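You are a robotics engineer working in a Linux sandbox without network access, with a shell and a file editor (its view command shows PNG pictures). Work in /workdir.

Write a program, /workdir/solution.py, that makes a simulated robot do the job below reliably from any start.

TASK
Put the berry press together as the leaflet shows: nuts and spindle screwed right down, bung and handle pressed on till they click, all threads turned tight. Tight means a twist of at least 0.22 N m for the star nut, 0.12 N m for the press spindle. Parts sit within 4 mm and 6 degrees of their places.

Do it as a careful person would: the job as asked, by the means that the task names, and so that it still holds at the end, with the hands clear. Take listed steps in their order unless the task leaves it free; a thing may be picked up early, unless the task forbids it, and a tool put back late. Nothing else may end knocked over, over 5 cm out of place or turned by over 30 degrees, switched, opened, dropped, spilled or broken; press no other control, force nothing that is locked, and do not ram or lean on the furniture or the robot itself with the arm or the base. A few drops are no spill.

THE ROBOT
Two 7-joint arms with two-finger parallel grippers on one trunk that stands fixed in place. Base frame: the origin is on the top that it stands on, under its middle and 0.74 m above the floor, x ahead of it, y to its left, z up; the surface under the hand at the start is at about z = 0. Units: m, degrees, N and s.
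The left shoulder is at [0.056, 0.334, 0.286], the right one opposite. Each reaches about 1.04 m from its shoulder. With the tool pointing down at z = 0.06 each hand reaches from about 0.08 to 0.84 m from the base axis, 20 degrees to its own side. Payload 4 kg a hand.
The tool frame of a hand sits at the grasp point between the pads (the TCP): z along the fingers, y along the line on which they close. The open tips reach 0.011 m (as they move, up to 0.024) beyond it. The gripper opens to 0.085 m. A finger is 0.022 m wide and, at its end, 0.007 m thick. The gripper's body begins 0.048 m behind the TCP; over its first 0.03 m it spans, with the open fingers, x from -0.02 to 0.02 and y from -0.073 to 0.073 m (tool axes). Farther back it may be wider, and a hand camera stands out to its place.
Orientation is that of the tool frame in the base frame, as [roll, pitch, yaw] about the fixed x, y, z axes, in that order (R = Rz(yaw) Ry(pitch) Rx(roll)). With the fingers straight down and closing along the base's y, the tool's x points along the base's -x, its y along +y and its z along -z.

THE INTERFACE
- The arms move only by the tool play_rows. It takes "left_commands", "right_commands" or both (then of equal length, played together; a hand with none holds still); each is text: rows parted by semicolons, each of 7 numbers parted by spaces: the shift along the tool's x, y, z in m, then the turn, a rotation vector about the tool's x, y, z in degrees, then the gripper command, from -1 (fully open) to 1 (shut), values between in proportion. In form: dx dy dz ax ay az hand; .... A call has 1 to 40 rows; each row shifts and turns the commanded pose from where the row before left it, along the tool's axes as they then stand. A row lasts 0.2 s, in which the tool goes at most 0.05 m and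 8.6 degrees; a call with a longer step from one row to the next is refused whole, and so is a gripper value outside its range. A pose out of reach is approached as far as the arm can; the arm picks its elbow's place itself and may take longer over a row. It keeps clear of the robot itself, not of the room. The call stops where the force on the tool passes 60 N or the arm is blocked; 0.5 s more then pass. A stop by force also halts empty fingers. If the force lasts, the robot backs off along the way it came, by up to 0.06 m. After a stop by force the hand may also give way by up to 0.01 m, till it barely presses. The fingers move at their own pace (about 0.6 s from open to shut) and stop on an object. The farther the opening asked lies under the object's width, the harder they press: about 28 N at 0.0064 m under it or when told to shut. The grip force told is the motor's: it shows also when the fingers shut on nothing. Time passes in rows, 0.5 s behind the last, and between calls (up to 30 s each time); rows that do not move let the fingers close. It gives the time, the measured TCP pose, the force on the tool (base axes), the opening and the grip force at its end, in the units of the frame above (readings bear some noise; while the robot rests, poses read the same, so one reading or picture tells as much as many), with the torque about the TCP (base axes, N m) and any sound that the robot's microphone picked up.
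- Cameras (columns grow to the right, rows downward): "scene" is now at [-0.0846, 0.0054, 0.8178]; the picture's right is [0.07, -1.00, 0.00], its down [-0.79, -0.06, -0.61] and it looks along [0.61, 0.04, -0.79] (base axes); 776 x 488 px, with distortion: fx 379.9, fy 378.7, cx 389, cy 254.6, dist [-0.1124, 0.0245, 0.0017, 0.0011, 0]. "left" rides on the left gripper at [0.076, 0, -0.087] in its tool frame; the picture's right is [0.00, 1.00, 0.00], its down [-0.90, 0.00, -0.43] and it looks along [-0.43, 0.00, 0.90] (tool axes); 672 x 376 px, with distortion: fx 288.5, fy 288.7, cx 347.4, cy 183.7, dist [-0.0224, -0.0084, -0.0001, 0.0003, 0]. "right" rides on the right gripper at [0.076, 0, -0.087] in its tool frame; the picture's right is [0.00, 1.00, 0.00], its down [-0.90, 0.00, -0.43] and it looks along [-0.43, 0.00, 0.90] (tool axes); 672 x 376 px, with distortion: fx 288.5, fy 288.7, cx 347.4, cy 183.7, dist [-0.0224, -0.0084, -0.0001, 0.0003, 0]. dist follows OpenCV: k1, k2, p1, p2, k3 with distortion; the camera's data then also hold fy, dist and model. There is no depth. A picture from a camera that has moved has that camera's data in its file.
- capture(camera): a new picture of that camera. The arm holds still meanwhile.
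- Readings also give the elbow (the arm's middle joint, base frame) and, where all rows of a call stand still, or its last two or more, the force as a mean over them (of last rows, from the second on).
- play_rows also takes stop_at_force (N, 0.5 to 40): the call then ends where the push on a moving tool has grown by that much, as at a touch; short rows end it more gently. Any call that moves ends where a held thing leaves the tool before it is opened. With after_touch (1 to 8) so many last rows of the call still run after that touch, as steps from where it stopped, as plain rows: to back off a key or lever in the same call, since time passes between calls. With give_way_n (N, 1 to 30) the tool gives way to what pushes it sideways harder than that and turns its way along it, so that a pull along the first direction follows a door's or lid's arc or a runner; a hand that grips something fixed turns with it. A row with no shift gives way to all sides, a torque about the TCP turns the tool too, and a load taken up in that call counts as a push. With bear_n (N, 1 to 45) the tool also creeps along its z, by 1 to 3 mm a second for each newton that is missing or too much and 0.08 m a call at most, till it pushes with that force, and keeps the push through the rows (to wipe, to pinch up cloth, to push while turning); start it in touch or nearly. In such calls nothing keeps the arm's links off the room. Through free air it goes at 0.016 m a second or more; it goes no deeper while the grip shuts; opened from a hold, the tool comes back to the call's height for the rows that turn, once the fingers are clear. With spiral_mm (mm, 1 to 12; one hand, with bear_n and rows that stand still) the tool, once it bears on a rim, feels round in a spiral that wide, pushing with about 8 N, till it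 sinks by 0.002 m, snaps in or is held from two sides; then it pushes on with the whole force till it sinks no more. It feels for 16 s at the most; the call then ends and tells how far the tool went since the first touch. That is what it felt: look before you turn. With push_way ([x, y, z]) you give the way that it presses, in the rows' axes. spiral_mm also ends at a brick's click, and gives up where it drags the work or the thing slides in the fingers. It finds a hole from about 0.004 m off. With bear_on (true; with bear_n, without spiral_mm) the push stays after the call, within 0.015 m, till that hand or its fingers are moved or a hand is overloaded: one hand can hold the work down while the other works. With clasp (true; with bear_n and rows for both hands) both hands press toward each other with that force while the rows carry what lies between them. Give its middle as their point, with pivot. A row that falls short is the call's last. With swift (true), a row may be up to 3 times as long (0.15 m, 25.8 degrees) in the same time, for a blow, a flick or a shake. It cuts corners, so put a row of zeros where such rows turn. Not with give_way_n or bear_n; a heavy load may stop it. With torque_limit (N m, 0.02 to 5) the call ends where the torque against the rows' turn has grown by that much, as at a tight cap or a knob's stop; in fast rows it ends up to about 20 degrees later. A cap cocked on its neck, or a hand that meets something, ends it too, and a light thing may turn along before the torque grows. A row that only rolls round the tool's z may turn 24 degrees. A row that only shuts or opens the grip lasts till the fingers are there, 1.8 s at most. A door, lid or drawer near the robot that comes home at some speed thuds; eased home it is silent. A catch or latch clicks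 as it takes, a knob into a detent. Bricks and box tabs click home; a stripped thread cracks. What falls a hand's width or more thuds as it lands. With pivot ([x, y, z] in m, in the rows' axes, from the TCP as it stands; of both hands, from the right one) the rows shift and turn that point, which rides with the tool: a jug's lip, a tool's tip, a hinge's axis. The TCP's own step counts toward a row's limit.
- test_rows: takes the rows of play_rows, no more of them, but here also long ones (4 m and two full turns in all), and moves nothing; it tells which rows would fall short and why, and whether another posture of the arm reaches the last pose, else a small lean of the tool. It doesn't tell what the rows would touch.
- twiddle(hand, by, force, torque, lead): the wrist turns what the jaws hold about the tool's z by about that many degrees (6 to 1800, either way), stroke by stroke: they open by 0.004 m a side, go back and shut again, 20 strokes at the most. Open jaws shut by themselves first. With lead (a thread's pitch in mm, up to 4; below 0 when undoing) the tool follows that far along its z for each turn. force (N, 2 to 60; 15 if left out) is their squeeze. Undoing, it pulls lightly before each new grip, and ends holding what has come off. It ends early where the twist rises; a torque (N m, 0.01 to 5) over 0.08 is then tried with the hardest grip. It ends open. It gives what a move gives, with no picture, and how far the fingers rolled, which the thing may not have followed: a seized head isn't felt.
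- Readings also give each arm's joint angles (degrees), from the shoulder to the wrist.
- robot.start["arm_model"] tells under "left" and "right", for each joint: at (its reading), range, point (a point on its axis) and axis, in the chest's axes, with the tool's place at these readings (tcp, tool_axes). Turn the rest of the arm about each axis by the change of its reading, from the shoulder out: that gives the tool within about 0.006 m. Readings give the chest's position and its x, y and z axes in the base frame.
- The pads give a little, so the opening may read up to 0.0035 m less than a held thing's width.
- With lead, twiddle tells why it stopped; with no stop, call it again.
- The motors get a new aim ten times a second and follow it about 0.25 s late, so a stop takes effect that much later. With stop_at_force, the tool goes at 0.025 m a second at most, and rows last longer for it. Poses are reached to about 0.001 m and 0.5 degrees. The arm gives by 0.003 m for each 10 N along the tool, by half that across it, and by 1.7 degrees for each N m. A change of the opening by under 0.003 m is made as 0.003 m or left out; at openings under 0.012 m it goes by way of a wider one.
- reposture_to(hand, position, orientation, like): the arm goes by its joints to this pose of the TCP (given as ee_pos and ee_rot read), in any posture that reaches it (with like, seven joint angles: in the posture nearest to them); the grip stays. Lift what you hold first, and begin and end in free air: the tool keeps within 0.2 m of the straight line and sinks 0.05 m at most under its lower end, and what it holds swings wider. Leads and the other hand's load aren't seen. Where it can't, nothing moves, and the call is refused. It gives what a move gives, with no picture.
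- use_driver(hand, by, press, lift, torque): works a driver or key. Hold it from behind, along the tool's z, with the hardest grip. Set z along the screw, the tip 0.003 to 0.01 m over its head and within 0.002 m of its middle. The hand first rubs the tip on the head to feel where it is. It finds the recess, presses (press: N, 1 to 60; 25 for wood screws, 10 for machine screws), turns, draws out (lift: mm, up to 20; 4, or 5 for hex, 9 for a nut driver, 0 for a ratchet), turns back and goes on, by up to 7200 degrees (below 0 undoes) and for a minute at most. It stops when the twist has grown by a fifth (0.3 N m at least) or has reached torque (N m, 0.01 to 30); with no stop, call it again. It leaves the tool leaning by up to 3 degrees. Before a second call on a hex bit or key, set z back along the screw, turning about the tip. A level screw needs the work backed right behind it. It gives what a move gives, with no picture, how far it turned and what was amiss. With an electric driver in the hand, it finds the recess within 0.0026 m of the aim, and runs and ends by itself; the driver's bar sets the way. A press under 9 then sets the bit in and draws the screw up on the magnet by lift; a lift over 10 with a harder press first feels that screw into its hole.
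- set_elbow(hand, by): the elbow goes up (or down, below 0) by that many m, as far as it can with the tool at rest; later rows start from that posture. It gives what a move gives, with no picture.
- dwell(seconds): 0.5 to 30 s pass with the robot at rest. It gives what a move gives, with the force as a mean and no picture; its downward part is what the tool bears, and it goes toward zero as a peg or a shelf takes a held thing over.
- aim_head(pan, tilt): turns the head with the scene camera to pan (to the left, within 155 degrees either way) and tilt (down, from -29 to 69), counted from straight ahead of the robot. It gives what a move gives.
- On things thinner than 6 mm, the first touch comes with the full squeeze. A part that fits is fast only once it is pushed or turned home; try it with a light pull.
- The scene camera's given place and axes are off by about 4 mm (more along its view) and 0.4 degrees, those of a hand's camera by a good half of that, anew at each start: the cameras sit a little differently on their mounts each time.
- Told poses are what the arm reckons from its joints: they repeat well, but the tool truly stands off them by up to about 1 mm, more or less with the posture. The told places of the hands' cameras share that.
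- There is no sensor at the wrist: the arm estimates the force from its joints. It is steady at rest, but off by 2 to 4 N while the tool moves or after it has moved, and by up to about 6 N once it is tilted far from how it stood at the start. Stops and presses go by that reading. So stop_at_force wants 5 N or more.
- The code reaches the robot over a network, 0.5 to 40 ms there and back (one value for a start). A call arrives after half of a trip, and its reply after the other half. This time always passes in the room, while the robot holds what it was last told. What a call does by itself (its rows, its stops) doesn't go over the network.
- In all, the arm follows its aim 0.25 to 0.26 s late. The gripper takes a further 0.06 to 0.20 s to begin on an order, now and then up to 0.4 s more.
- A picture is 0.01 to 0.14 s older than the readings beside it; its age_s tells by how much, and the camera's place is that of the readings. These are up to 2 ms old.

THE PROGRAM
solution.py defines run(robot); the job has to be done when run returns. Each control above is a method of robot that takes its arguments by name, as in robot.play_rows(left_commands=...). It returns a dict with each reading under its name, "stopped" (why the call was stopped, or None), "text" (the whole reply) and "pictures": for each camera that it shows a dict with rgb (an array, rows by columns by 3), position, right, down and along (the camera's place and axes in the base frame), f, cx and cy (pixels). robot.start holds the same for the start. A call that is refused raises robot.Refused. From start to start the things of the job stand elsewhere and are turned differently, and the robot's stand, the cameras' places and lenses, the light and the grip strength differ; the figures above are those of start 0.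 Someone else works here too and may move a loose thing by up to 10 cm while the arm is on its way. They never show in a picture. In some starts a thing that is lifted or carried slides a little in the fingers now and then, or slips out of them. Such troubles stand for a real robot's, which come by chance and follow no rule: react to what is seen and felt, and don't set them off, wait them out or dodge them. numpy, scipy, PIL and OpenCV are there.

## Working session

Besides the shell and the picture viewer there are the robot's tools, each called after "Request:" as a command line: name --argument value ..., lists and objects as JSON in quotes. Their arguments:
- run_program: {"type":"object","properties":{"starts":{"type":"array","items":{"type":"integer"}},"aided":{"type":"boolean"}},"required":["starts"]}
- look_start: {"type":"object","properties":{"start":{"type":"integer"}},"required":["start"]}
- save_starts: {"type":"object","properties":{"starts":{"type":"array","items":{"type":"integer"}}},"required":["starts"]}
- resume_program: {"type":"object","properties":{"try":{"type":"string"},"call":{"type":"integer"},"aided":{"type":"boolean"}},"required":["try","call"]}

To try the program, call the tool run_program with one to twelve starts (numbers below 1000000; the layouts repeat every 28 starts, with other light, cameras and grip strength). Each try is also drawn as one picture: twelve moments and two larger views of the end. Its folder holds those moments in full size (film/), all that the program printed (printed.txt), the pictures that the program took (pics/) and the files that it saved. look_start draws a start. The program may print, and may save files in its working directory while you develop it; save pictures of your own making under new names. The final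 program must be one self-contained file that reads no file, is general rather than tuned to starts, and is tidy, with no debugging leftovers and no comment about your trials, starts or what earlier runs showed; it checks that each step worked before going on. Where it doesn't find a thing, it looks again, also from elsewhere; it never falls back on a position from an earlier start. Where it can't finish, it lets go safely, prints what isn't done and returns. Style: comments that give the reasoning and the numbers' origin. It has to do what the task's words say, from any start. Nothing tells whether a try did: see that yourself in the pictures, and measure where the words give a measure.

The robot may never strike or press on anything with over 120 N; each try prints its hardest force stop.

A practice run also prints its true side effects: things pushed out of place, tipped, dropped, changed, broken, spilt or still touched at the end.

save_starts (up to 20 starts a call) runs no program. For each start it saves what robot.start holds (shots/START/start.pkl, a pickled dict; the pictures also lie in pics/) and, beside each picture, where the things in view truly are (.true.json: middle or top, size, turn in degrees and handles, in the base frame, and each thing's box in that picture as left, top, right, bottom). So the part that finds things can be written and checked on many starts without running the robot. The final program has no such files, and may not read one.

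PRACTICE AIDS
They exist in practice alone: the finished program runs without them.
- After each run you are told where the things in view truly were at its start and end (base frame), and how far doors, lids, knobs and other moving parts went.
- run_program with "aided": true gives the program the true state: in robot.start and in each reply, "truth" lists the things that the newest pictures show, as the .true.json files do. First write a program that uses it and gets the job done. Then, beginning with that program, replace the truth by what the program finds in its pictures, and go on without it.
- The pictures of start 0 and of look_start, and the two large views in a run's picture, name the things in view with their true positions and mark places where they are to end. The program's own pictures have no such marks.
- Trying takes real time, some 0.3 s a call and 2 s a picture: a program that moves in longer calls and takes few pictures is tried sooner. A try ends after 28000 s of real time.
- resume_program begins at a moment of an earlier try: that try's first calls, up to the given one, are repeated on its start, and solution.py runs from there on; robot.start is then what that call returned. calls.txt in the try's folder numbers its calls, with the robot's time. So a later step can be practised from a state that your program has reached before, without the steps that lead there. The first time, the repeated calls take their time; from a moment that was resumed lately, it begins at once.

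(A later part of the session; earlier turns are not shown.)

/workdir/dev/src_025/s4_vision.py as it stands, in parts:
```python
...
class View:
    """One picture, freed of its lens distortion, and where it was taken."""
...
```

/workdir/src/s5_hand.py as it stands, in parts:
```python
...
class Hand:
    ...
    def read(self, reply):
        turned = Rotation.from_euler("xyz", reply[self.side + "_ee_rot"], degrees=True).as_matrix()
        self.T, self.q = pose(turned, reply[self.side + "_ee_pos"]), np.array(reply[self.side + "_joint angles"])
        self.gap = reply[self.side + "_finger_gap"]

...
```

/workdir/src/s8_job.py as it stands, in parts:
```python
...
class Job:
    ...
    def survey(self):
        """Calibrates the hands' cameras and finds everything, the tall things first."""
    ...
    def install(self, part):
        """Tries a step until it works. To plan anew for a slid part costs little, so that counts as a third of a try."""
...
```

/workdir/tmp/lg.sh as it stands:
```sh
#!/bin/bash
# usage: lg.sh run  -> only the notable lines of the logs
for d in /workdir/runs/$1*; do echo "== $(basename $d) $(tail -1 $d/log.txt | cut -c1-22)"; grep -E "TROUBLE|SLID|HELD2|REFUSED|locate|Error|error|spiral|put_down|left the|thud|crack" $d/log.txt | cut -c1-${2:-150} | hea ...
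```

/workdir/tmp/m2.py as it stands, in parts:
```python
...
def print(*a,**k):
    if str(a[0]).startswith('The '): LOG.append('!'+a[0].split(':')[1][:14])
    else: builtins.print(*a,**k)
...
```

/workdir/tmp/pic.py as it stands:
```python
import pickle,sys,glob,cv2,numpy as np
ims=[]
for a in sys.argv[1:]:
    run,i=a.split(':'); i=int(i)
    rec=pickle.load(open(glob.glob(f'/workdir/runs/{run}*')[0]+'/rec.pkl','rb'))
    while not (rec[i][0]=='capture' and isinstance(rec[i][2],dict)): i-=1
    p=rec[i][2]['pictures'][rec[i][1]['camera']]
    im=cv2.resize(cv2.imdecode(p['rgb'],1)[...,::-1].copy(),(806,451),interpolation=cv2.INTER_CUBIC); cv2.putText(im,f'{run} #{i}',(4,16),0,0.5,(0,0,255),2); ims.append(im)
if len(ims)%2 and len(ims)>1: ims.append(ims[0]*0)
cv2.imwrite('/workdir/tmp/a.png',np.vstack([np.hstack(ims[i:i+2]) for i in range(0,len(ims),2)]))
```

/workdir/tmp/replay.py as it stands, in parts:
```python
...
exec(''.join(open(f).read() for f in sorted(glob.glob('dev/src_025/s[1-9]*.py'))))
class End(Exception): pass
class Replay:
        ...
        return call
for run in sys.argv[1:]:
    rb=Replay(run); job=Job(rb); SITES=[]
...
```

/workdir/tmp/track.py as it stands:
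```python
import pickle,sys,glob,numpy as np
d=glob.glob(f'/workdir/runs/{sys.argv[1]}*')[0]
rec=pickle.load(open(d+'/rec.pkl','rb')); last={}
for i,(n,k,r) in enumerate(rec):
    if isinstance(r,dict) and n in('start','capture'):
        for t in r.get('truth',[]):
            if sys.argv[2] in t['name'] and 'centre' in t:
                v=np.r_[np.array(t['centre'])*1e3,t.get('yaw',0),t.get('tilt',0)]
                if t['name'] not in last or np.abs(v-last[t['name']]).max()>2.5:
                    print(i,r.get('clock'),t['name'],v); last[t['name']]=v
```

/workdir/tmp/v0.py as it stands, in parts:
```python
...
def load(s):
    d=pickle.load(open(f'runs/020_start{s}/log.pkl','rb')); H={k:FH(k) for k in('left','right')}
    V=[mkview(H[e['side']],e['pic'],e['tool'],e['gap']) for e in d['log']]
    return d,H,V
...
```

Request:
run_program --starts '[24,21,26,3,7,12]' --aided true

```text
start 24: the program ran to its end; ended at 1772 s after 667 calls; force stops 0; side effects: none; picture: runs/026_start24/film.png
truly, at the start (base frame, m): berry press base middle [0.565, 0.058, 0.089], turned -31.0 degrees; drain plate middle [0.398, -0.131, 0.024], turned -131.0 degrees; press basket middle [0.306, -0.222, 0.052], turned 44.0 degrees; wooden ram middle [0.251, -0.075, 0.055], turned 149.0 degrees; press yoke middle [0.728, 0.255, 0.02], turned 47.0 degrees; spacer sleeve middle [0.601, 0.269, 0.075], turned 45.0 degrees; spacer sleeve middle [0.651, 0.318, 0.075], turned 45.0 degrees; star nut middle [0.808, 0.109, 0.014], turned -127.0 degrees; star nut middle [0.776, 0.218, 0.02], turned -66.0 degrees; press spindle middle [0.753, 0.408, 0.021], turned -120.0 degrees; press handle middle [0.833, 0.359, 0.021], turned 135.0 degrees; outlet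 bung middle [0.916, 0.25, 0.018], turned 65.0 degrees; berry press leaflet middle [0.359, 0.355, 0.133], turned 40.0 degrees; press parts board middle [0.318, -0.127, 0.005], turned 44.0 degrees
truly, at the end (base frame, m): berry press base middle [0.565, 0.058, 0.089], turned -31.0 degrees; drain plate middle [0.575, 0.074, 0.037], turned -92.0 degrees; press basket middle [0.575, 0.074, 0.071], turned 72.0 degrees; wooden ram middle [0.576, 0.073, 0.098], turned -173.0 degrees; press yoke middle [0.574, 0.074, 0.161], turned -31.0 degrees; spacer sleeve middle [0.647, 0.03, 0.084], turned 24.0 degrees; spacer sleeve middle [0.502, 0.118, 0.084], turned 15.0 degrees; star nut middle [0.502, 0.118, 0.177], turned 124.0 degrees; star nut middle [0.647, 0.03, 0.177], turned 119.0 degrees; press spindle middle [0.574, 0.074, 0.19], turned 65.0 degrees; press handle middle [0.575, 0.074, 0.235], turned 149.0 degrees; outlet bung middle [0.535, 0.008, 0.046], turned 132.0 degrees
truly, parts that move: citrus press lever turns from 80 (shut) to 0 (open) degrees: 80 at the start, 80 to 80 on the way, 80 at the end
The star nut: it has slid in the fingers.
The star nut: it has slid in the fingers.
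The spindle: it doesn't lie as it was seen before.
The press is put together.

start 21: the program ran to its end; ended at 1362 s after 469 calls; force stops 0; side effects: none; picture: runs/026_start21/film.png
truly, at the start (base frame, m): berry press base middle [0.428, 0.077, 0.089], turned 85.0 degrees; drain plate middle [0.483, -0.287, 0.024], turned 158.0 degrees; press basket middle [0.64, -0.293, 0.05], turned 170.0 degrees; wooden ram middle [0.33, -0.254, 0.053], turned -79.0 degrees; press yoke middle [0.481, 0.359, 0.02], turned 86.0 degrees; spacer sleeve middle [0.372, 0.291, 0.075], turned 84.0 degrees; spacer sleeve middle [0.38, 0.361, 0.075], turned 84.0 degrees; star nut middle [0.649, 0.256, 0.016], turned 81.0 degrees; star nut middle [0.603, 0.343, 0.02], turned 43.0 degrees; press spindle middle [0.367, 0.423, 0.021], turned 140.0 degrees; press handle middle [0.477, 0.508, 0.021], turned -15.0 degrees; outlet bung middle [0.577, 0.443, 0.018], turned -12.0 degrees; press fittings board middle [0.484, 0.389, 0.02], turned 84.0 degrees; berry press leaflet middle [0.167, -0.028, 0.133], turned 89.0 degrees; press parts board middle [0.485, -0.215, 0.005], turned 90.0 degrees
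truly, at the end (base frame, m): berry press base middle [0.428, 0.077, 0.089], turned 85.0 degrees; drain plate middle [0.41, 0.078, 0.037], turned -171.0 degrees; press basket middle [0.41, 0.078, 0.071], turned -178.0 degrees; wooden ram middle [0.41, 0.077, 0.098], turned -53.0 degrees; press yoke middle [0.409, 0.079, 0.161], turned 85.0 degrees; spacer sleeve middle [0.402, -0.006, 0.084], turned 48.0 degrees; spacer sleeve middle [0.418, 0.163, 0.084], turned 56.0 degrees; star nut middle [0.401, -0.006, 0.177], turned -14.0 degrees; star nut middle [0.417, 0.163, 0.177], turned -67.0 degrees; press spindle middle [0.409, 0.079, 0.19], turned -135.0 degrees; press handle middle [0.409, 0.079, 0.234], turned -95.0 degrees; outlet bung middle [0.486, 0.071, 0.046], turned 153.0 degrees
truly, parts that move: citrus press lever turns from 80 (shut) to 0 (open) degrees: 80 at the start, 80 to 80 on the way, 80 at the end
The bung: it has slid in the fingers.
The press is put together.

start 26: the program ran to its end; ended at 1678 s after 617 calls; force stops 0; side effects: none; picture: runs/026_start26/film.png
truly, at the start (base frame, m): berry press base middle [0.498, 0.085, 0.089], turned 47.0 degrees; drain plate middle [0.409, -0.121, 0.024], turned 50.0 degrees; press basket middle [0.326, -0.252, 0.052], turned -39.0 degrees; wooden ram middle [0.216, -0.058, 0.055], turned 99.0 degrees; press yoke middle [0.715, 0.272, 0.02], turned 51.0 degrees; spacer sleeve middle [0.587, 0.277, 0.075], turned 49.0 degrees; spacer sleeve middle [0.633, 0.33, 0.075], turned 49.0 degrees; star nut middle [0.775, 0.15, 0.02], turned 78.0 degrees; star nut middle [0.77, 0.244, 0.02], turned 124.0 degrees; press spindle middle [0.665, 0.404, 0.021], turned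 169.0 degrees; press handle middle [0.855, 0.42, 0.012], turned 145.0 degrees; outlet bung middle [0.858, 0.231, 0.018], turned -42.0 degrees; berry press leaflet middle [0.307, 0.281, 0.133], turned 51.0 degrees; press parts board middle [0.309, -0.135, 0.005], turned 50.0 degrees
truly, at the end (base frame, m): berry press base middle [0.498, 0.085, 0.089], turned 47.0 degrees; drain plate middle [0.485, 0.099, 0.037], turned 80.0 degrees; press basket middle [0.485, 0.098, 0.071], turned -3.0 degrees; wooden ram middle [0.484, 0.097, 0.098], turned 138.0 degrees; press yoke middle [0.485, 0.098, 0.161], turned 47.0 degrees; spacer sleeve middle [0.543, 0.16, 0.084], turned 33.0 degrees; spacer sleeve middle [0.427, 0.036, 0.084], turned 23.0 degrees; star nut middle [0.426, 0.036, 0.177], turned 82.0 degrees; star nut middle [0.543, 0.16, 0.177], turned 80.0 degrees; press spindle middle [0.485, 0.098, 0.19], turned -86.0 degrees; press handle middle [0.485, 0.098, 0.234], turned -133.0 degrees
truly, parts that move: citrus press lever turns from 80 (shut) to 0 (open) degrees: 80 at the start, 80 to 80 on the way, 80 at the end
The sleeve: it doesn't go in.
The yoke: it doesn't lie as it was seen before.
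The spindle: it doesn't lie as it was seen before.
The handle: it has slid in the fingers.
The press is put together.

start 3: the program ran to its end; ended at 1564 s after 569 calls; force stops 0; side effects: none; picture: runs/026_start3/film.png
truly, at the start (base frame, m): berry press base middle [0.517, -0.007, 0.089], turned 88.0 degrees; drain plate middle [0.593, -0.24, 0.024], turned 38.0 degrees; press basket middle [0.619, -0.397, 0.052], turned 92.0 degrees; wooden ram middle [0.44, -0.261, 0.055], turned 65.0 degrees; press yoke middle [0.497, 0.288, 0.02], turned 101.0 degrees; spacer sleeve middle [0.41, 0.194, 0.075], turned 99.0 degrees; spacer sleeve middle [0.399, 0.263, 0.075], turned 99.0 degrees; star nut middle [0.589, 0.222, 0.02], turned -32.0 degrees; star nut middle [0.619, 0.344, 0.02], turned -152.0 degrees; press spindle middle [0.366, 0.381, 0.021], turned 164.0 degrees; press handle middle [0.474, 0.435, 0.021], turned -171.0 degrees; outlet bung middle [0.56, 0.366, 0.018], turned 102.0 degrees; press fittings board middle [0.492, 0.318, 0.02], turned 99.0 degrees; berry press leaflet middle [0.172, -0.037, 0.133], turned 90.0 degrees; press parts board middle [0.485, -0.315, 0.005], turned 90.0 degrees
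truly, at the end (base frame, m): berry press base middle [0.517, -0.007, 0.089], turned 88.0 degrees; drain plate middle [0.499, -0.006, 0.037], turned 53.0 degrees; press basket middle [0.5, -0.006, 0.071], turned 98.0 degrees; wooden ram middle [0.499, -0.006, 0.098], turned 93.0 degrees; press yoke middle [0.499, -0.006, 0.161], turned 87.0 degrees; spacer sleeve middle [0.495, -0.092, 0.084], turned 116.0 degrees; spacer sleeve middle [0.502, 0.079, 0.084], turned -136.0 degrees; star nut middle [0.502, 0.078, 0.177], turned -178.0 degrees; star nut middle [0.495, -0.091, 0.177], turned 123.0 degrees; press spindle middle [0.499, -0.006, 0.19], turned -167.0 degrees; press handle middle [0.499, -0.006, 0.234], turned 87.0 degrees; outlet bung middle [0.575, -0.01, 0.046], turned 84.0 degrees
truly, parts that move: citrus press lever turns from 80 (shut) to 0 (open) degrees: 80 at the start, 80 to 80 on the way, 80 at the end
The bung: the fingers have closed to 0 mm, not 36.
The bung: it has slid in the fingers.
The bung: it has slid in the fingers.
The bung: it has slid in the fingers.
The star nut: it has slid in the fingers.
The star nut: it has slid in the fingers.
The press is put together.

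start 7: the program ran to its end; ended at 724 s after 333 calls; force stops 0; side effects: press bung on the floor; picture: runs/026_start7/film.png
truly, at the start (base frame, m): berry press base middle [0.49, 0.108, 0.089], turned 49.0 degrees; drain plate middle [0.433, -0.137, 0.024], turned 45.0 degrees; press basket middle [0.325, -0.248, 0.052], turned -84.0 degrees; wooden ram middle [0.26, -0.1, 0.055], turned 41.0 degrees; press yoke middle [0.718, 0.274, 0.02], turned 48.0 degrees; spacer sleeve middle [0.59, 0.285, 0.075], turned 46.0 degrees; spacer sleeve middle [0.638, 0.336, 0.075], turned 46.0 degrees; star nut middle [0.755, 0.153, 0.02], turned -55.0 degrees; star nut middle [0.797, 0.231, 0.02], turned -20.0 degrees; press spindle middle [0.686, 0.359, 0.021], turned -179.0 degrees; press handle middle [0.889, 0.366, 0.02], turned -118.0 degrees; outlet bung middle [0.865, 0.225, 0.018], turned -127.0 degrees; press parts board middle [0.332, -0.141, 0.005], turned 45.0 degrees; berry press leaflet middle [0.326, 0.308, 0.133], turned 56.0 degrees; press fittings board middle [0.738, 0.296, 0.02], turned 46.0 degrees; citrus press lever middle [0.772, 0.786, 0.386], turned to 80.0 degrees (shut 80.0, open 0.0)
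truly, at the end (base frame, m): berry press base middle [0.49, 0.108, 0.089], turned 49.0 degrees; drain plate middle [0.433, -0.137, 0.024], turned 45.0 degrees; press basket middle [0.325, -0.248, 0.052], turned -84.0 degrees; wooden ram middle [0.26, -0.1, 0.055], turned 41.0 degrees; press yoke middle [0.718, 0.274, 0.02], turned 48.0 degrees; spacer sleeve middle [0.59, 0.285, 0.075], turned 46.0 degrees; spacer sleeve middle [0.638, 0.336, 0.075], turned 46.0 degrees; star nut middle [0.755, 0.153, 0.02], turned -55.0 degrees; star nut middle [0.797, 0.231, 0.02], turned -20.0 degrees; press spindle middle [0.685, 0.343, 0.021], turned -102.0 degrees; press handle middle [0.889, 0.366, 0.02], turned -118.0 degrees
truly, parts that move: citrus press lever turns from 80 (shut) to 0 (open) degrees: 80 at the start, 80 to 80 on the way, 80 at the end
The bung: the fingers have closed to 0 mm, not 36.
The bung: it has left the fingers.
Stopped: it is nowhere to be seen. Not fitted: bung, drain plate, basket, ram, sleeve, sleeve, yoke, star nut, star nut, spindle, handle.

start 12: the program ran to its end; ended at 1582 s after 562 calls; force stops 0; side effects: none; picture: runs/026_start12/film.png
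truly, at the start (base frame, m): berry press base middle [0.521, 0.092, 0.089], turned 33.0 degrees; drain plate middle [0.43, -0.145, 0.024], turned 43.0 degrees; press basket middle [0.315, -0.242, 0.052], turned 43.0 degrees; wooden ram middle [0.339, -0.02, 0.055], turned -64.0 degrees; press yoke middle [0.749, 0.268, 0.02], turned 56.0 degrees; spacer sleeve middle [0.621, 0.261, 0.075], turned 54.0 degrees; spacer sleeve middle [0.662, 0.318, 0.075], turned 54.0 degrees; star nut middle [0.77, 0.179, 0.02], turned 19.0 degrees; star nut middle [0.805, 0.243, 0.02], turned -36.0 degrees; press spindle middle [0.701, 0.358, 0.021], turned -82.0 degrees; press handle middle [0.835, 0.388, 0.021], turned 144.0 degrees; outlet bung middle [0.871, 0.267, 0.028], turned 54.0 degrees; press parts board middle [0.329, -0.147, 0.005], turned 43.0 degrees; berry press leaflet middle [0.257, 0.247, 0.133], turned 44.0 degrees; press fittings board middle [0.766, 0.292, 0.02], turned 54.0 degrees
truly, at the end (base frame, m): berry press base middle [0.521, 0.092, 0.089], turned 33.0 degrees; drain plate middle [0.511, 0.107, 0.037], turned 86.0 degrees; press basket middle [0.512, 0.107, 0.071], turned 86.0 degrees; wooden ram middle [0.511, 0.107, 0.098], turned -36.0 degrees; press yoke middle [0.511, 0.107, 0.161], turned 34.0 degrees; spacer sleeve middle [0.581, 0.154, 0.084], turned 39.0 degrees; spacer sleeve middle [0.44, 0.06, 0.084], turned 28.0 degrees; star nut middle [0.44, 0.06, 0.177], turned -114.0 degrees; star nut middle [0.582, 0.154, 0.177], turned 69.0 degrees; press spindle middle [0.511, 0.107, 0.19], turned 81.0 degrees; press handle middle [0.511, 0.107, 0.234], turned 33.0 degrees; outlet bung middle [0.553, 0.043, 0.046], turned -2.0 degrees
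truly, parts that move: citrus press lever turns from 80 (shut) to 0 (open) degrees: 80 at the start, 80 to 80 on the way, 80 at the end
The press is put together.
```

```bash
cd /workdir; sed -n '/ATTEMPT bung/,$p' runs/026_start7/log.txt | head -32 | cut -c1-210; python tmp/track.py 026_start7 bung; echo;  sed -n '/ATTEMPT bung/,/DONE bung/p' runs/026_start3/log.txt | grep -v search | cut -c1-200;  python tmp/track.py 026_start3 bung | head -4
```

```text
[   191 # 78 c  79] ATTEMPT bung
[   191 # 78 c  84]   pick bung ('left', 36, array([ 10.1, -15.6,  18. ]), array([-0.9,  0.5,  0. ]), 'lean', 30)
[   203 # 82 c  84]   search bung r0.01 n1 -> 1.74 mid [865.1 224.3  17.1] tilt 94 err [ 0.1 -0.7 -0.9]
[   203 # 82 c  84]   confirm bung 1.71 d [ 1.  -0.6 -0. ] r [ 0.2 -0.1 -0.6] mid [865.1 224.3  16.9] tilt 94 err [ 0.1 -0.7 -1.1]
[   208 # 85 c  84] TROUBLE in close_on : the fingers have closed to 0 mm, not 36
[   211 # 87 c  84] ATTEMPT bung
[   211 # 87 c  84]   locate
[   232 # 96 c  85]   search bung r0.16 n3 -> 1.09 mid [892.8 223.1   8. ] tilt 94 err [-0.2  0.1 -2. ]
[   232 # 96 c  88]   pick bung ('left', 36, array([-7.6, 18.5, 18. ]), array([ 0.7, -0.7,  0. ]), 'lean', 45)
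[   248 #100 c  88]   search bung r0.01 n1 -> 1.67 mid [893.6 221.8   8.1] tilt 94 err [ 0.6 -1.2 -1.9]
[   248 #100 c  88]   confirm bung 1.63 d [ 0.6 -1.3  0.1] r [-0.2  0.2  1.4] mid [893.4 221.8   8.1] tilt 94 err [ 0.4 -1.2 -1.9]
[   254 #103 c  88]   closed left 36.4 of 36
[   258 #106 c  88]   held bung 1.47/1.48  vs grip d [-0.7 -0.5 -0.6] r [-0.1 -0.   0.1] mid [893.8 222.5  66.6] tilt 94 err [ 0.8 -0.5 -2.4]
[   258 #106 c  88]   put_down
[   262 #108 c  88]     reposture_to {'hand': 'left', 'position': [0.567024826253687, -0.05976971116245706, 0.09510557154150219], 'orientation': [-175.89124675250568, 4.972064471820099, -139.5966586362405]} ['h
[   262 #108 c  88] TROUBLE in put_down : it has left the fingers
[   262 #108 c  88] ATTEMPT bung
[   262 #108 c  88]   locate
[   290 #120 c  89]   search bung r0.16 n3 -> 0.00 
[   310 #129 c  89]   search bung r0.16 n2 -> 0.00 
[   326 #137 c  89]   seated bung n2 0.09 off 0.7 0.8 0.2 mid [533.9  70.8  45.6] tilt 0 err [-190.1  -19.2  775.6]
[   326 #137 c  89]   search bung r0.16 n2 -> 0.00 
[   336 #143 c  89]   search bung r0.16 n2 -> 0.00 
[   351 #151 c  90]   seated bung n2 0.10 off 1.0 1.1 0.2 mid [535.   70.   45.9] tilt 0 err [-189.   -20.   775.9]
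[   351 #151 c  90]   search bung r0.16 n2 -> 0.00 
[   371 #158 c  90]   search bung r0.16 n2 -> 0.00 
[   387 #166 c  90]   search bung r0.16 n2 -> 0.00 
[   403 #174 c  90]   search bung r0.16 n2 -> 0.00 
[   420 #183 c  91]   search bung r0.16 n2 -> 0.26 mid [ 255.7 -266.1   17.1] tilt 94 err [-468.3 -356.1  747.1]
[   434 #191 c  91]   search bung r0.16 n2 -> 0.00 
[   454 #201 c  91]   search bung r0.16 n2 -> 0.00 
[   469 #209 c  92]   search bung r0.16 n2 -> 0.00 
0 0.0 outlet bung [ 865.  225.   18. -127.   93.]
90 None outlet bung [893. 223.  10. -53.  93.]
106 None outlet bung [893. 223.  69. -52.  91.]
114 None outlet bung [ 724.   90. -730. -117.   93.]

[   135 # 69 c  66] ATTEMPT bung
[   135 # 69 c  76]   pick bung ('left', 36, array([16.1,  0. , 18. ]), array([-1.,  0.,  0.]), 'lean', 4)
[   176 # 74 c  77]   confirm bung 1.33 d [-0.3 -0.1  0.1] r [0.1 0.  0.4] mid [560.5 366.4  17.1] tilt 94 err [ 0.5  0.4 -0.9]
[   182 # 77 c  77] TROUBLE in close_on : the fingers have closed to 0 mm, not 36
[   184 # 79 c  77] ATTEMPT bung
[   184 # 79 c  77]   locate
[   205 # 88 c  83]   pick bung ('left', 12, array([18.,  0.,  0.]), array([-1.,  0., -0.]), 'lean', 4)
[   216 # 92 c  84]   confirm bung 1.49 d [-0.3  0.2  0. ] r [ 0.1 -0.1 -0. ] mid [555.4 295.5  17. ] tilt 94 err [ 0.4  0.5 -1. ]
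[   221 # 95 c  84]   closed left 11.5 of 12
[   225 # 98 c  84]   held bung 1.05/1.03  vs grip d [ 0.4 -0.2  0.3] r [-0.   0.6 -0.2] mid [555.4 296.6  76.5] tilt 93 err [ 0.4 -0.4 -1.5]
[   225 # 98 c  84]   pass_over
[   235 #101 c  85]   held bung 0.93/0.94  vs grip d [ 0.4 -0.1  0.2] r [-0.   1.  -0.1] mid [ 617.8 -170.5  192.4] tilt 61 err [-0.2 -0.5 -1.6]
[   243 #108 c  85]   HELD2 bung 1.27 vs grip d [ 0.9 -0.1 -0.4] r [ 0.   1.7 -0.1] mid [ 617.7 -170.6  193.3] tilt 61 err [ 0.7 -0.6 -0.7]
[   249 #111 c  85]   closed right 16.4 of 16
[   256 #116 c  85]   held bung 0.89/1.03  vs grip d [-0.1  0.  -0.1] r [ 0.  -0.1  0. ] mid [ 618.1 -169.6  193.4] tilt 61 err [ 1.1  0.4 -0.6]
[   263 #121 c  85]   held bung 0.75/0.86  vs grip d [ 0.7 -0.   0.5] r [ 0.1 -1.4  0. ] mid [576.4  -9.2 212.6] tilt 1 err [ 0.4  0.8 -1.4]
[   263 #121 c  85]   press 1.01 d [-0.5  0.3 -0. ] r [0. 0. 0.] at [498.9  -5.9  -1.4]
[   270 #124 c  85]   held bung 0.73/1.03 SLID vs grip d [0.9 0.  0.7] r [-0.  -2.3 -0. ] mid [576.2  -9.3  70.5] tilt 1 err [ 1.2  0.7 -1.5]
[   278 #128 c  86]   HELD2 bung 0.78 vs grip d [ 2.1  0.1 -0.9] r [ 0.1  9.  -0. ] mid [578.7 -11.6  72.4] tilt 11 err [ 3.7 -1.6  0.4]
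[   284 #130 c  86] TROUBLE in insert : it has slid in the fingers
[   290 #131 c  86] ATTEMPT bung
[   291 #133 c  86]   held bung 0.74/0.79  vs grip d [ 2.1 -0.  -0.9] r [ 0.2  8.8 -0. ] mid [578.4 -11.  214.5] tilt 11 err [ 3.4 -2.   0.5]
[   291 #133 c  86]   put_down
[   297 #137 c  87]   held bung 0.70/0.93 SLID vs grip d [ 2.  0. -1.] r [ 0.1  8.3 -0. ] mid [348.9 144.3  87.5] tilt 1 err [ 3.9  0.3 -0.5]
[   302 #141 c  87]   HELD2 bung 0.70 vs grip d [-0.1 -0.  -0.3] r [ 0.1  0.3 -0.1] mid [345.1 144.2  87.3] tilt 9 err [ 0.1  0.2 -0.7]
[   306 #143 c  87] TROUBLE in put_down : it has slid in the fingers
[   306 #143 c  87] ATTEMPT bung
[   308 #145 c  87]   held bung 0.71/0.96 SLID vs grip d [0.4 0.1 0. ] r [ 0.1 -0.6 -0.1] mid [345.5 144.2  86.9] tilt 10 err [ 0.5  0.2 -1.1]
[   313 #149 c  88]   HELD2 bung 0.91 vs grip d [ 1.4  0.1 -0.3] r [ 0.1 -3.8 -0.1] mid [345.8 144.1  87.1] tilt 13 err [ 0.8  0.1 -0.9]
[   317 #151 c  88] TROUBLE in attempt : it has slid in the fingers
[   317 #151 c  88] ATTEMPT bung
[   318 #153 c  88]   held bung 0.99/0.97  vs grip d [ 1.5  0.2 -0.2] r [ 0.  -4.3 -0.1] mid [345.8 144.   87.1] tilt 13 err [ 0.8  0.  -0.9]
[   325 #158 c  88]   held bung 0.78/0.98 SLID vs grip d [ 1.5  0.1 -0.1] r [ 0.  -4.  -0.1] mid [575.5  -8.5 213.3] tilt 0 err [ 1.5  0.5 -0.7]
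[   331 #162 c  88]   HELD2 bung 0.83 vs grip d [ 1.4  0.2 -0.2] r [ 0.  -3.8 -0.1] mid [575.4  -8.6 213.4] tilt 1 err [ 1.4  0.4 -0.6]
[   337 #164 c  89]   press 1.04 d [ 0.2 -0.5 -0. ] r [0.  0.  0.1] at [499.1  -6.4  -1.4]
[   344 #167 c  89]   held bung 0.67/1.06 SLID vs grip d [ 1.6  0.  -0.1] r [ 0.  -3.6 -0.1] mid [577.2  -9.   71.2] tilt 0 err [ 1.2  0.  -0.8]
[   352 #171 c  89]   HELD2 bung 0.65 vs grip d [ 1.7  0.1 -0.5] r [ 0.  -3.6 -0.1] mid [577.3  -9.2  71.6] tilt 0 err [ 1.3 -0.2 -0.4]
[   357 #173 c  89]   press 0.99 d [-0.4 -0.1 -0. ] r [0.  0.  0.1] at [498.7  -6.5  -1.4]
[   361 #175 c  89]     play_rows {'stop_at_force': 7} ['stopped in row 11 (right hand): the force on the'] p [573.   -7.8  81.5] F [ 0.   0.4 -0.4] gap 16.0
[   361 #175 c  89]   inserted off 0.1 1.5 0.3 cost 36
[   361 #175 c  89]   press_home
[   362 #176 c  89]     play_rows {'bear_n': 15} [] p [573.   -7.7  79.2] F [-5.1 -1.7 11.9] gap 16.0
[   363 #177 c  89]     play_rows {'bear_n': 23} ['heard: snap'] p [574.1  -8.2  73.7] F [-2.8 -0.4 11. ] gap 16.0
[   371 #182 c  89]   seated bung n1 1.38 off 0.1 0.3 0.1 mid [575.7  -9.1  45. ] tilt 0 err [ 0.7 -0.1 -1. ]
[   371 #182 c  89] DONE bung
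0 0.0 outlet bung [560. 366.  18. 102.  93.]
82 None outlet bung [555. 295.  18. 161.  93.]
98 None outlet bung [555. 297.  78. 162.  93.]
101 None outlet bung [ 618. -170.  194.  -15.   62.]
```

```bash
cd /workdir && python - <<'E'
import pickle,numpy as np
rec=pickle.load(open('runs/026_start7/rec.pkl','rb'))
for i in (103,104,105,107,108):
    n,k,r=rec[i]; print(i,n,r['clock'],r['left_ee_pos'],r['left_ee_rot'],r['left_finger_gap'],r['left_gripper_force'],r['left_joint angles'],r['stopped'])
print(rec[108][2]['text'][:700]); print(rec[108][1])
E
python tmp/pic.py 026_start7:100 026_start7:106 026_start7:96 026_start7:114; tmp/lg.sh 026 150 30 | grep -v -A0 -E "start(3|7)" | grep -vE "bung" | head -70
```

```text
103 play_rows 254.3 [0.8884, 0.226, 0.0261] [-174.8, -45.1, -55.2] 0.0364 36.1 [-7.2, 75.5, -6.7, 43.2, -46.3, 42.4, 90.0] None
104 play_rows 257.3 [0.8882, 0.2266, 0.0857] [-174.7, -45.1, -55.3] 0.0364 35.9 [-6.8, 70.2, -5.4, 43.7, -44.4, 45.8, 85.5] None
105 dwell 258.3 [0.8883, 0.2268, 0.0851] [-174.8, -45.1, -55.2] 0.0364 35.4 [-6.9, 70.3, -5.4, 43.7, -44.5, 45.8, 85.5] None
107 reposture_to 261.0 [0.7217, 0.0232, 0.0695] [-169.5, -20.3, -99.8] 0.0364 35.9 [14.4, 61.5, -7.0, 53.8, -15.5, 52.4, 89.1] None
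108 reposture_to 262.4 [0.6629, -0.0173, 0.0736] [-170.0, -12.5, -113.1] 0.0 28.4 [21.3, 58.1, -7.6, 58.4, -6.9, 53.4, 90.8] stopped (left hand): the held thing left the tool; the commanded pose is now the measured one
clock: 262.4
left_ee_pos: [0.6629, -0.0173, 0.0736]
left_ee_rot: [-170.0, -12.5, -113.1]
left_force: [-2.2, -3.6, 1.3]
left_ft_torque: [0.39, -0.07, 0.07]
left_finger_gap: 0.0
left_gripper_force: 28.4
left_joint angles: [21.3, 58.1, -7.6, 58.4, -6.9, 53.4, 90.8]
left_elbow: [0.3941, 0.2049, 0.509]
right_ee_pos: [0.4832, -0.4991, 0.5883]
right_ee_rot: [155.5, 4.1, 77.1]
right_force: [1.1, 1.3, -0.4]
right_ft_torque: [-0.15, 0.15, -0.22]
right_finger_gap: 0.0852
right_gripper_force: 0.1
right_joint angles: [-19.3, 8.1, 3.6, 49.9, -1.0, 97.3, 100.5]
right_elbow: [0.1141, -0.355, 0.7021]
chest position: [-0.0001, 0.0, 0.2856]
chest axes: [[1.0, -0.0001, 0.0], [0.0001, 1.0, 0.0001], [0.0, -0.0001
{'hand': 'left', 'position': [0.567024826253687, -0.05976971116245706, 0.09510557154150219], 'orientation': [-175.89124675250568, 4.972064471820099, -139.5966586362405], 'like': [36.58640552593577, 52.38420862792995, -6.206468387332273, 64.49071800379838, 10.6874249106677, 58.814477682868116, 94.40871443966724]}
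== 026_start12 [  1582 #562 c 158] EN
[   218 # 93 c  83]   put_down
[   546 #264 c 114]     play_rows {'bear_n': 8, 'spiral_mm': 4} [] p [440.5  61.9 155.5] F [-6.4 -9.7  8.7] gap 17.6
[   607 #304 c 122]   put_down
[   641 #325 c 123]   held star nut 0.54/0.70 SLID vs grip d [0. 0. 0.] r [ 0.  -0.3 -0. ] mid [581.5 154.5 206.9] tilt 0 err [ 1.5  0.5 -1.1]
[   650 #330 c 124]   HELD2 star nut 0.70 vs grip d [-0.1 -0.   0.2] r [ 0.  -0.4  0.1] mid [581.3 154.6 206.7] tilt 0 err [ 1.3  0.6 -1.3]
[   661 #336 c 124]   held star nut 0.53/0.69 SLID vs grip d [-0.2  0.   0.1] r [ 0.  -0.5  0.1] mid [582.5 154.4 199.1] tilt 0 err [ 1.5  0.4 -0.9]
[   670 #341 c 125]   HELD2 star nut 0.71 vs grip d [-0.4 -0.   0.2] r [ 0.  -0.8  0.4] mid [582.3 154.5 198.9] tilt 1 err [ 1.3  0.5 -1.1]
[   912 #372 c 131]   put_down
[   915 #375 c 131]   held star nut 0.64/0.83 SLID vs grip d [0.1 0.  0. ] r [-0.  -0.4  0. ] mid [586.4 -67.4  79.3] tilt 0 err [ 1.4 -1.4 -0.7]
[   930 #383 c 132]   HELD2 star nut 0.84 vs grip d [-0.7 -0.   0.4] r [-0.  -0.7  0. ] mid [586.2 -67.   78.9] tilt 1 err [ 1.2 -1.  -1.1]
[   976 #404 c 134]   held star nut 0.64/0.86 SLID vs grip d [-0.5  0.1 -0.4] r [-0.   0.8 -0. ] mid [585.8 -67.7  69.3] tilt 0 err [ 0.8  0.3 -1.7]
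[   989 #411 c 135]   HELD2 star nut 0.82 vs grip d [-1.3  0.1 -0.3] r [-0.   2.7 -0.1] mid [585.7 -67.2  69.2] tilt 2 err [ 0.7  0.8 -1.8]
[  1254 #452 c 143]   held spindle 0.35/0.74 SLID vs grip d [-0.2  0.1 -0.1] r [ 0.   0.1 -0. ] mid [699.2 359.1  79.2] tilt 82 err [-1.8  2.1 -1.8]
[  1266 #458 c 143]   HELD2 spindle 1.00 vs grip d [ 0.6  0.2 -0.6] r [ 0.  -0.  -0.1] mid [699.8 358.7  79.8] tilt 82 err [-1.2  0.7 -1.2]
[  1283 #465 c 145]   held spindle 0.13/0.63 SLID vs grip d [ 0.3  0.2 -0.8] r [-0.   0.2 -0. ] mid [379.7 206.8 194.5] tilt 35 err [-0.3 -1.2  0.5]
[  1292 #470 c 145]   HELD2 spindle 0.74 vs grip d [ 0.6  0.1 -1.2] r [ 0.   0.2 -0. ] mid [380.  207.1 194.7] tilt 35 err [-0.  -0.9  0.7]
[  1309 #481 c 146]   HELD2 spindle 0.81 vs grip d [ 0.7  0.1 -1.5] r [ 0.   0.1 -0. ] mid [380.2 207.4 194.9] tilt 35 err [ 0.2 -0.6  0.9]
[  1534 #528 c 155]   put_down
== 026_start21 [  1362 #469 c 129] EN
[   181 # 83 c  71] TROUBLE in pass_over : it has slid in the fingers
[   432 #219 c  93]     play_rows {'bear_n': 8, 'spiral_mm': 4} [] p [416.9 163.8 156.5] F [ 0.8 -3.8  7.2] gap 17.5
[   526 #271 c 107]     play_rows {'bear_n': 8, 'spiral_mm': 4} ['stopped in row 2 (left hand): it sank and bears '] p [408.8  75.5 173.9] F [ 1.1 -2.
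[   545 #285 c 107]   held star nut 0.71/1.02 SLID vs grip d [-0.7 -0.1 -0.5] r [-0.   1.4 -0. ] mid [602.6 342.8  78.6] tilt 1 err [-0.4 -0.2 -2.4]
[   553 #290 c 108]   HELD2 star nut 0.93 vs grip d [-1.6  0.  -0.1] r [-0.   3.8  0.2] mid [602.4 343.5  78.2] tilt 4 err [-0.6  0.5 -2.8]
[   821 #340 c 112]   HELD2 star nut 0.77 vs grip d [ 0.4 -0.2 -1.6] r [-0.  -0.7  0.1] mid [496.6 208.3 194. ] tilt 86 err [-0.4 -0.7 -1. ]
[  1078 #387 c 118]   held spindle 0.91/0.89 SLID vs grip d [ 1.4 -0.1  1. ] r [-0.   1.5 -0.4] mid [369.1 422.6  80. ] tilt 81 err [ 2.1 -1.4 -0. ]
[  1085 #391 c 119]   HELD2 spindle 0.87 vs grip d [0.4 0.4 1.9] r [0.5 2.7 0.2] mid [367.8 422.7  79.6] tilt 80 err [ 0.8 -1.3 -0.4]
[  1105 #404 c 119]   HELD2 spindle 1.10 vs grip d [ 1.2 -0.   2.3] r [ 0.5  4.1 -0.4] mid [536.1 -97.7 159.8] tilt 33 err [ 1.1 -1.7  0.8]
== 026_start24 [  1772 #667 c 203] EN
[   311 #140 c  99]   held drain plate 0.73/0.97 SLID vs grip d [0.6 0.  0.4] r [-0.3  1.9  0. ] mid [ 398.2 -131.3   81.4] tilt 2 err [ 0.2  0.7 -2.6
[   316 #143 c  99] REFUSED reposture_to [202.6 -37.6 292. ] it found no way there; nothing moved
[   318 #145 c  99] REFUSED reposture_to [202.6 -37.6 292. ] it found no way there; nothing moved
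[   319 #147 c  99] REFUSED reposture_to [202.6 -37.6 292. ] it found no way there; nothing moved
[   330 #153 c  99]   HELD2 drain plate 0.86 vs grip d [ 1.3  0.  -1.3] r [-0.1 -0.3  0.1] mid [ 398.5 -131.5   83.2] tilt 0 err [ 0.5  0.5 -0.8]
[   466 #232 c 121]   put_down
[   628 #313 c 140]     play_rows {'bear_n': 8, 'spiral_mm': 4} ['stopped in row 2 (left hand): it sank and bears '] p [548.6  90.7 173.6] F [-0.1 -0.
[   649 #327 c 144]   held star nut 0.45/0.58 SLID vs grip d [-0.5  0.  -0.4] r [0.  0.2 0. ] mid [776.9 219.5  78.1] tilt 0 err [0.9 1.5 0.1]
[   655 #331 c 144]   HELD2 star nut 0.57 vs grip d [-1.3 -0.   0.5] r [-0.1  1.3  0.3] mid [776.4 219.6  77.1] tilt 1 err [ 0.4  1.6 -0.9]
[   661 #333 c 145]   put_down
[   687 #351 c 146]   held star nut 0.60/0.81 SLID vs grip d [0.2 0.  0.1] r [ 0.  -0.1 -0. ] mid [ 476.9 -126.3   78. ] tilt 1 err [ 1.9 -0.3 -2. ]
[   712 #363 c 147]   HELD2 star nut 0.45 vs grip d [-2.5  0.1  3.3] r [-0.  -3.7 -0. ] mid [ 475.3 -123.7   74.8] tilt 4 err [ 0.3  2.3 -5.2]
[   728 #369 c 149] TROUBLE in attempt : it has slid in the fingers
[   991 #408 c 155]   held star nut 0.68/0.74 SLID vs grip d [-1.3 -0.  -1. ] r [ 0.  -0.4 -0.1] mid [807.4 110.2  73. ] tilt 53 err [0.4 1.2 1. ]
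[  1004 #415 c 155]   HELD2 star nut 0.78 vs grip d [-1.6  0.  -0.5] r [ 0.1  0.8 -0. ] mid [807.3 110.1  72.4] tilt 52 err [0.3 1.1 0.4]
[  1016 #420 c 156]   put_down
[  1071 #446 c 167]   held star nut 0.38/0.39 SLID vs grip d [0.4 0.1 0.3] r [ 0. -1. -0.] mid [477.6 -80.3 286.2] tilt 8 err [ 1.6 -0.3 -0.8]
[  1076 #450 c 167]   HELD2 star nut 0.71 vs grip d [ 0.6  0.1 -0.1] r [ 0.4 -1.8 -0. ] mid [477.6 -79.7 285.9] tilt 8 err [ 0.6  0.3 -1.1]
[  1090 #459 c 168]   HELD2 star nut 0.73 vs grip d [0.4 0.2 0.4] r [ 0.3 -1.6 -0. ] mid [477.6 -80.3 286.1] tilt 8 err [ 1.6 -0.3 -0.9]
[  1105 #468 c 168]   held star nut 0.43/0.62 SLID vs grip d [-0.1  0.1 -0.1] r [ 0.1 -0.3 -0. ] mid [477.7 -80.6 285.1] tilt 8 err [ 1.7  0.4 -1.9]
[  1114 #473 c 168]   HELD2 star nut 0.69 vs grip d [ 0.2  0.1 -0.4] r [ 0.  -2.  -0.2] mid [478.  -80.7 285.5] tilt 7 err [ 2.  -0.7 -1.5]
[  1125 #480 c 169]   held star nut 0.63/0.88 SLID vs grip d [ 0.2  0.1 -0.5] r [ 0.1 -1.6 -0.2] mid [503.1 118.6 217.8] tilt 0 err [ 1.1  0.6 -1.2]
[  1141 #488 c 170]   HELD2 star nut 0.72 vs grip d [ 0.4  0.2 -1.7] r [ 0.1  2.  -0.1] mid [503.6 118.7 219.1] tilt 4 err [1.6 0.7 0.1]
[  1155 #494 c 170] TROUBLE in insert : it has slid in the fingers
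[  1156 #496 c 170]   held star nut 0.60/0.92 SLID vs grip d [ 0.3  0.2 -1.7] r [ 0.1  3.7 -0.1] mid [503.6 118.8 219.1] tilt 6 err [1.6 0.8 0.1]
[  1162 #499 c 171]   HELD2 star nut 0.67 vs grip d [ 0.   0.2 -1. ] r [0.1 0.4 0.1] mid [503.2 118.5 218.3] tilt 2 err [ 1.2  0.5 -0.7]
[  1168 #504 c 171]   held star nut 0.66/0.92 SLID vs grip d [ 0.1  0.2 -0.9] r [0.1 1.  0.1] mid [503.2 118.5 218.1] tilt 1 err [ 1.2  0.5 -0.9]
[  1172 #507 c 171]   HELD2 star nut 0.69 vs grip d [ 0.2  0.3 -0.8] r [ 0.1 -1.   0.2] mid [503.2 118.5 217.9] tilt 1 err [ 1.2  0.5 -1.1]
[  1178 #511 c 172]   held star nut 0.61/0.79 SLID vs grip d [ 0.4  0.1 -0.7] r [ 0.2 -1.   0.2] mid [501.7 118.7 198.3] tilt 0 err [ 1.7  0.7 -0.7]
== 026_start26 [  1678 #617 c 189] EN
[   274 #105 c  94]   put_down
[   436 #198 c 113]   held basket 0.92/1.17 SLID vs grip d [-0.4 -0.3 -0.4] r [0.7 1.4 0.6] mid [ 326.3 -252.   110.2] tilt 1 err [ 0.3 -1.  -1.8]
[   443 #202 c 115]   HELD2 basket 0.64 vs grip d [-0.2 -0.  -1.1] r [ 0.   0.8 -0.3] mid [ 327.2 -251.3  110.1] tilt 1 err [ 1.2 -0.3 -1.9]
[   489 #230 c 117]   held ram 0.69/0.96 SLID vs grip d [-0.1  0.  -0.1] r [-0.   0.5 -0. ] mid [215.4 -57.  112. ] tilt 0 err [ 0.4  0.  -2. ]
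[   496 #235 c 118]   HELD2 ram 0.76 vs grip d [ 1.2  0.1 -2.2] r [-0.  -0.4 -0. ] mid [214.5 -57.1 114.1] tilt 1 err [-0.5 -0.1  0.1]
[   625 #299 c 139]     play_rows {'bear_n': 8, 'spiral_mm': 4} [] p [425.8  34.3 235.5] F [-1.   0.6  0.5] gap 17.5
[   625 #299 c 139] TROUBLE in insert : it doesn't go in
[   640 #308 c 140]   HELD2 sleeve 0.75 vs grip d [-1.7  0.   0.9] r [-0.3 -0.5 -0.1] mid [428.4  37.2 263.1] tilt 1 err [ 1.4  1.2 -2.9]
[   686 #331 c 144] TROUBLE in confirm : it doesn't lie as it was seen before
[   725 #351 c 146]     play_rows {'bear_n': 8, 'spiral_mm': 4} ['stopped in row 2 (left hand): it sank and bears '] p [483.1  94.7 173.7] F [-0.2 -1.
```

View /workdir/tmp/a.png

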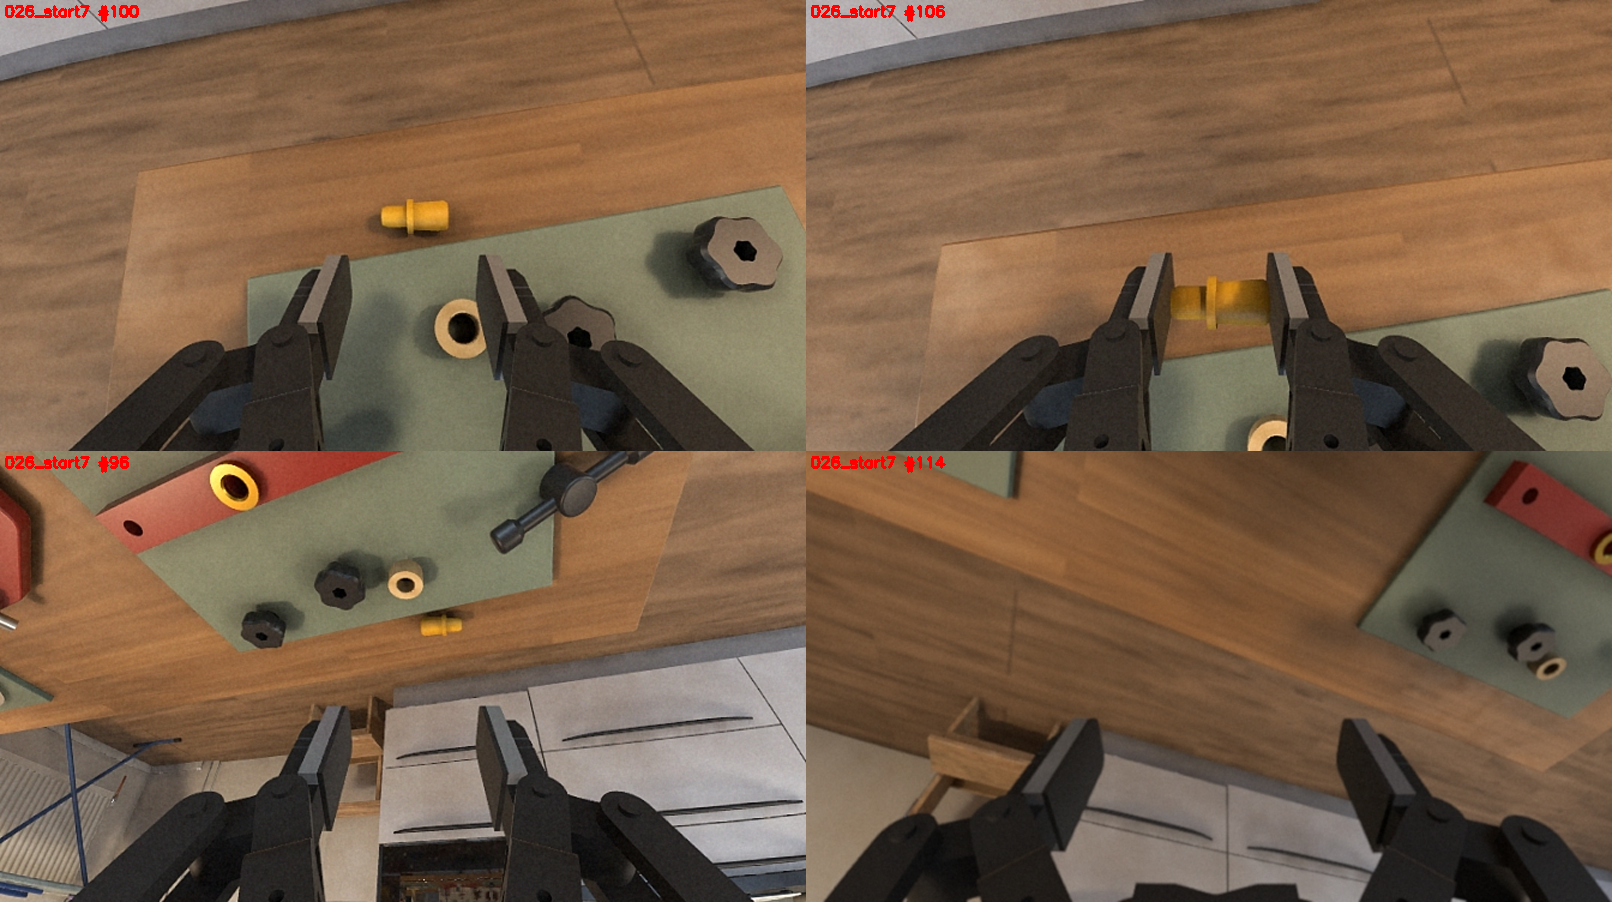

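```bash
cd /workdir && cp -r src dev/src_026 && for s in 12 21 26; do echo == $s; grep -B4 -A3 -E "spiral_mm.*(gap 17|gap 18)" runs/026_start$s/log.txt | cut -c19-210; done
cat > tmp/replay2.py <<'E'
import sys,pickle,glob,time
exec(''.join(open(f).read() for f in sorted(glob.glob('dev/src_026/s[1-9]*.py'))))
src=open('tmp/replay.py').read(); exec(src[src.index('class End'):src.index('for run in')])
K={v:k for k,v in globals().items() if isinstance(v,Kind)}
_i=View.__init__
def init(v,*a): _i(v,*a); v.n=rb.i
View.__init__=init
_f=fit_held
def fit_held(hand,views):
    OUT.append(dict(kind=K[hand.load.kind],name=hand.load.name,side=hand.side,grip=(hand.grip.T,hand.grip.contact,hand.grip.width),hold=hand.hold,T=hand.T,gap=hand.gap,oT=hand.other.T,ogap=hand.other.gap,views=[v.n for v in views],mounts=[h.mount for h in job.hands],press=job.press.T,todo=len(job.todo)))
    return _f(hand,views)
print=lambda *a:None
for run in sys.argv[1:]:
    rb=Replay(run); job=Job(rb); OUT=[]
    try:
        job.survey()
        while job.todo: job.install(job.todo[0]); del job.todo[0]
    except (End,Missing,IndexError) as e: sys.stdout.write(f'{run} ended {e}\n')
    pickle.dump(OUT,open(f'tmp/held_{run}.pkl','wb')); sys.stdout.write(f'{run} {len(OUT)} {rb.i}\n')
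E
export OMP_NUM_THREADS=1 OPENBLAS_NUM_THREADS=1; (python tmp/replay2.py 026_start3 026_start12 026_start21 > tmp/o1 2>&1 &  python tmp/replay2.py 026_start24 026_start26 > tmp/o2 2>&1; wait); cut -c1-150 tmp/o1 tmp/o2
```

```text
== 12
]   press 0.85 d [-2.  -1.4 -0. ] r [-0.   0.   0.2] at [510.7 107.8  -1.3]
]   held sleeve 0.78/0.79  vs grip d [-0.4  0.1 -0.3] r [-0.3  1.6  0. ] mid [440.2  60.8 253.4] tilt 0 err [ 0.2 -0.2 -2.6]
]   press 0.85 d [-0.2 -0.5  0. ] r [-0.  -0.   0.1] at [510.5 107.4  -1.3]
]     play_rows {'stop_at_force': 7} ['stopped in row 15 (left hand): the force on the '] p [439.1  59.3 219.3] F [ 1.3  2.2 -1. ] gap 18.8
]     play_rows {'bear_n': 8, 'spiral_mm': 4} [] p [440.5  61.9 155.5] F [-6.4 -9.7  8.7] gap 17.6
]   inserted off 1.4 -1.7 1.2 cost 63
]   seated sleeve n1 1.17 off 0.4 0.1 0.1 mid [440.1  59.9  82.8] tilt 0 err [ 0.1 -0.1 -1.2]
] DONE sleeve
== 21
]   press 0.94 d [-0.4  0.  -0. ] r [ 0.  -0.  -0.1] at [408.4  77.8  -1.2]
]   held sleeve 0.82/0.82  vs grip d [-0.4 -0.  -0.3] r [-0.5 -0.1 -0. ] mid [416.2 162.6 253.8] tilt 0 err [ 0.2 -0.4 -2.2]
]   press 0.92 d [0.5 0.1 0. ] r [ 0. -0.  0.] at [408.9  77.9  -1.2]
]     play_rows {'stop_at_force': 7} ['stopped in row 40 (left hand): the force on the '] p [416.8 162.3 168.4] F [ 1.3  1.7 -0.9] gap 17.5
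]     play_rows {'bear_n': 8, 'spiral_mm': 4} [] p [416.9 163.8 156.5] F [ 0.8 -3.8  7.2] gap 17.5
]   inserted off 2.5 -0.8 0.7 cost 65
]   seated sleeve n1 1.13 off 0.4 0.5 0.3 mid [417.  162.4  83.3] tilt 0 err [-1.   0.4 -0.7]
] DONE sleeve
== 26
]   press 0.90 d [ 0.2 -0.2  0. ] r [-0.  -0.   0.4] at [484.7  97.4  -0.9]
]   held sleeve 0.82/0.83  vs grip d [-0.2 -0.  -0.2] r [-0.3  1.2  0. ] mid [426.8  35.6 254.2] tilt 0 err [-0.2 -1.4 -1.8]
]   press 0.89 d [0.1 0.2 0. ] r [-0.  -0.   0.1] at [484.8  97.6  -0.9]
]     play_rows {'stop_at_force': 7} ['stopped in row 9 (left hand): the force on the t'] p [426.6  35.9 316.1] F [0.5 0.6 1.5] gap 18.4
]     play_rows {'bear_n': 8, 'spiral_mm': 4} [] p [425.8  34.3 235.5] F [-1.   0.6  0.5] gap 17.5
] TROUBLE in insert : it doesn't go in
] ATTEMPT sleeve
]   HELD2 sleeve 0.75 vs grip d [-1.7  0.   0.9] r [-0.3 -0.5 -0.1] mid [428.4  37.2 263.1] tilt 1 err [ 1.4  1.2 -2.9]
026_start3 62 567
026_start12 51 561
026_start21 47 468
026_start24 65 666
026_start26 59 615
```

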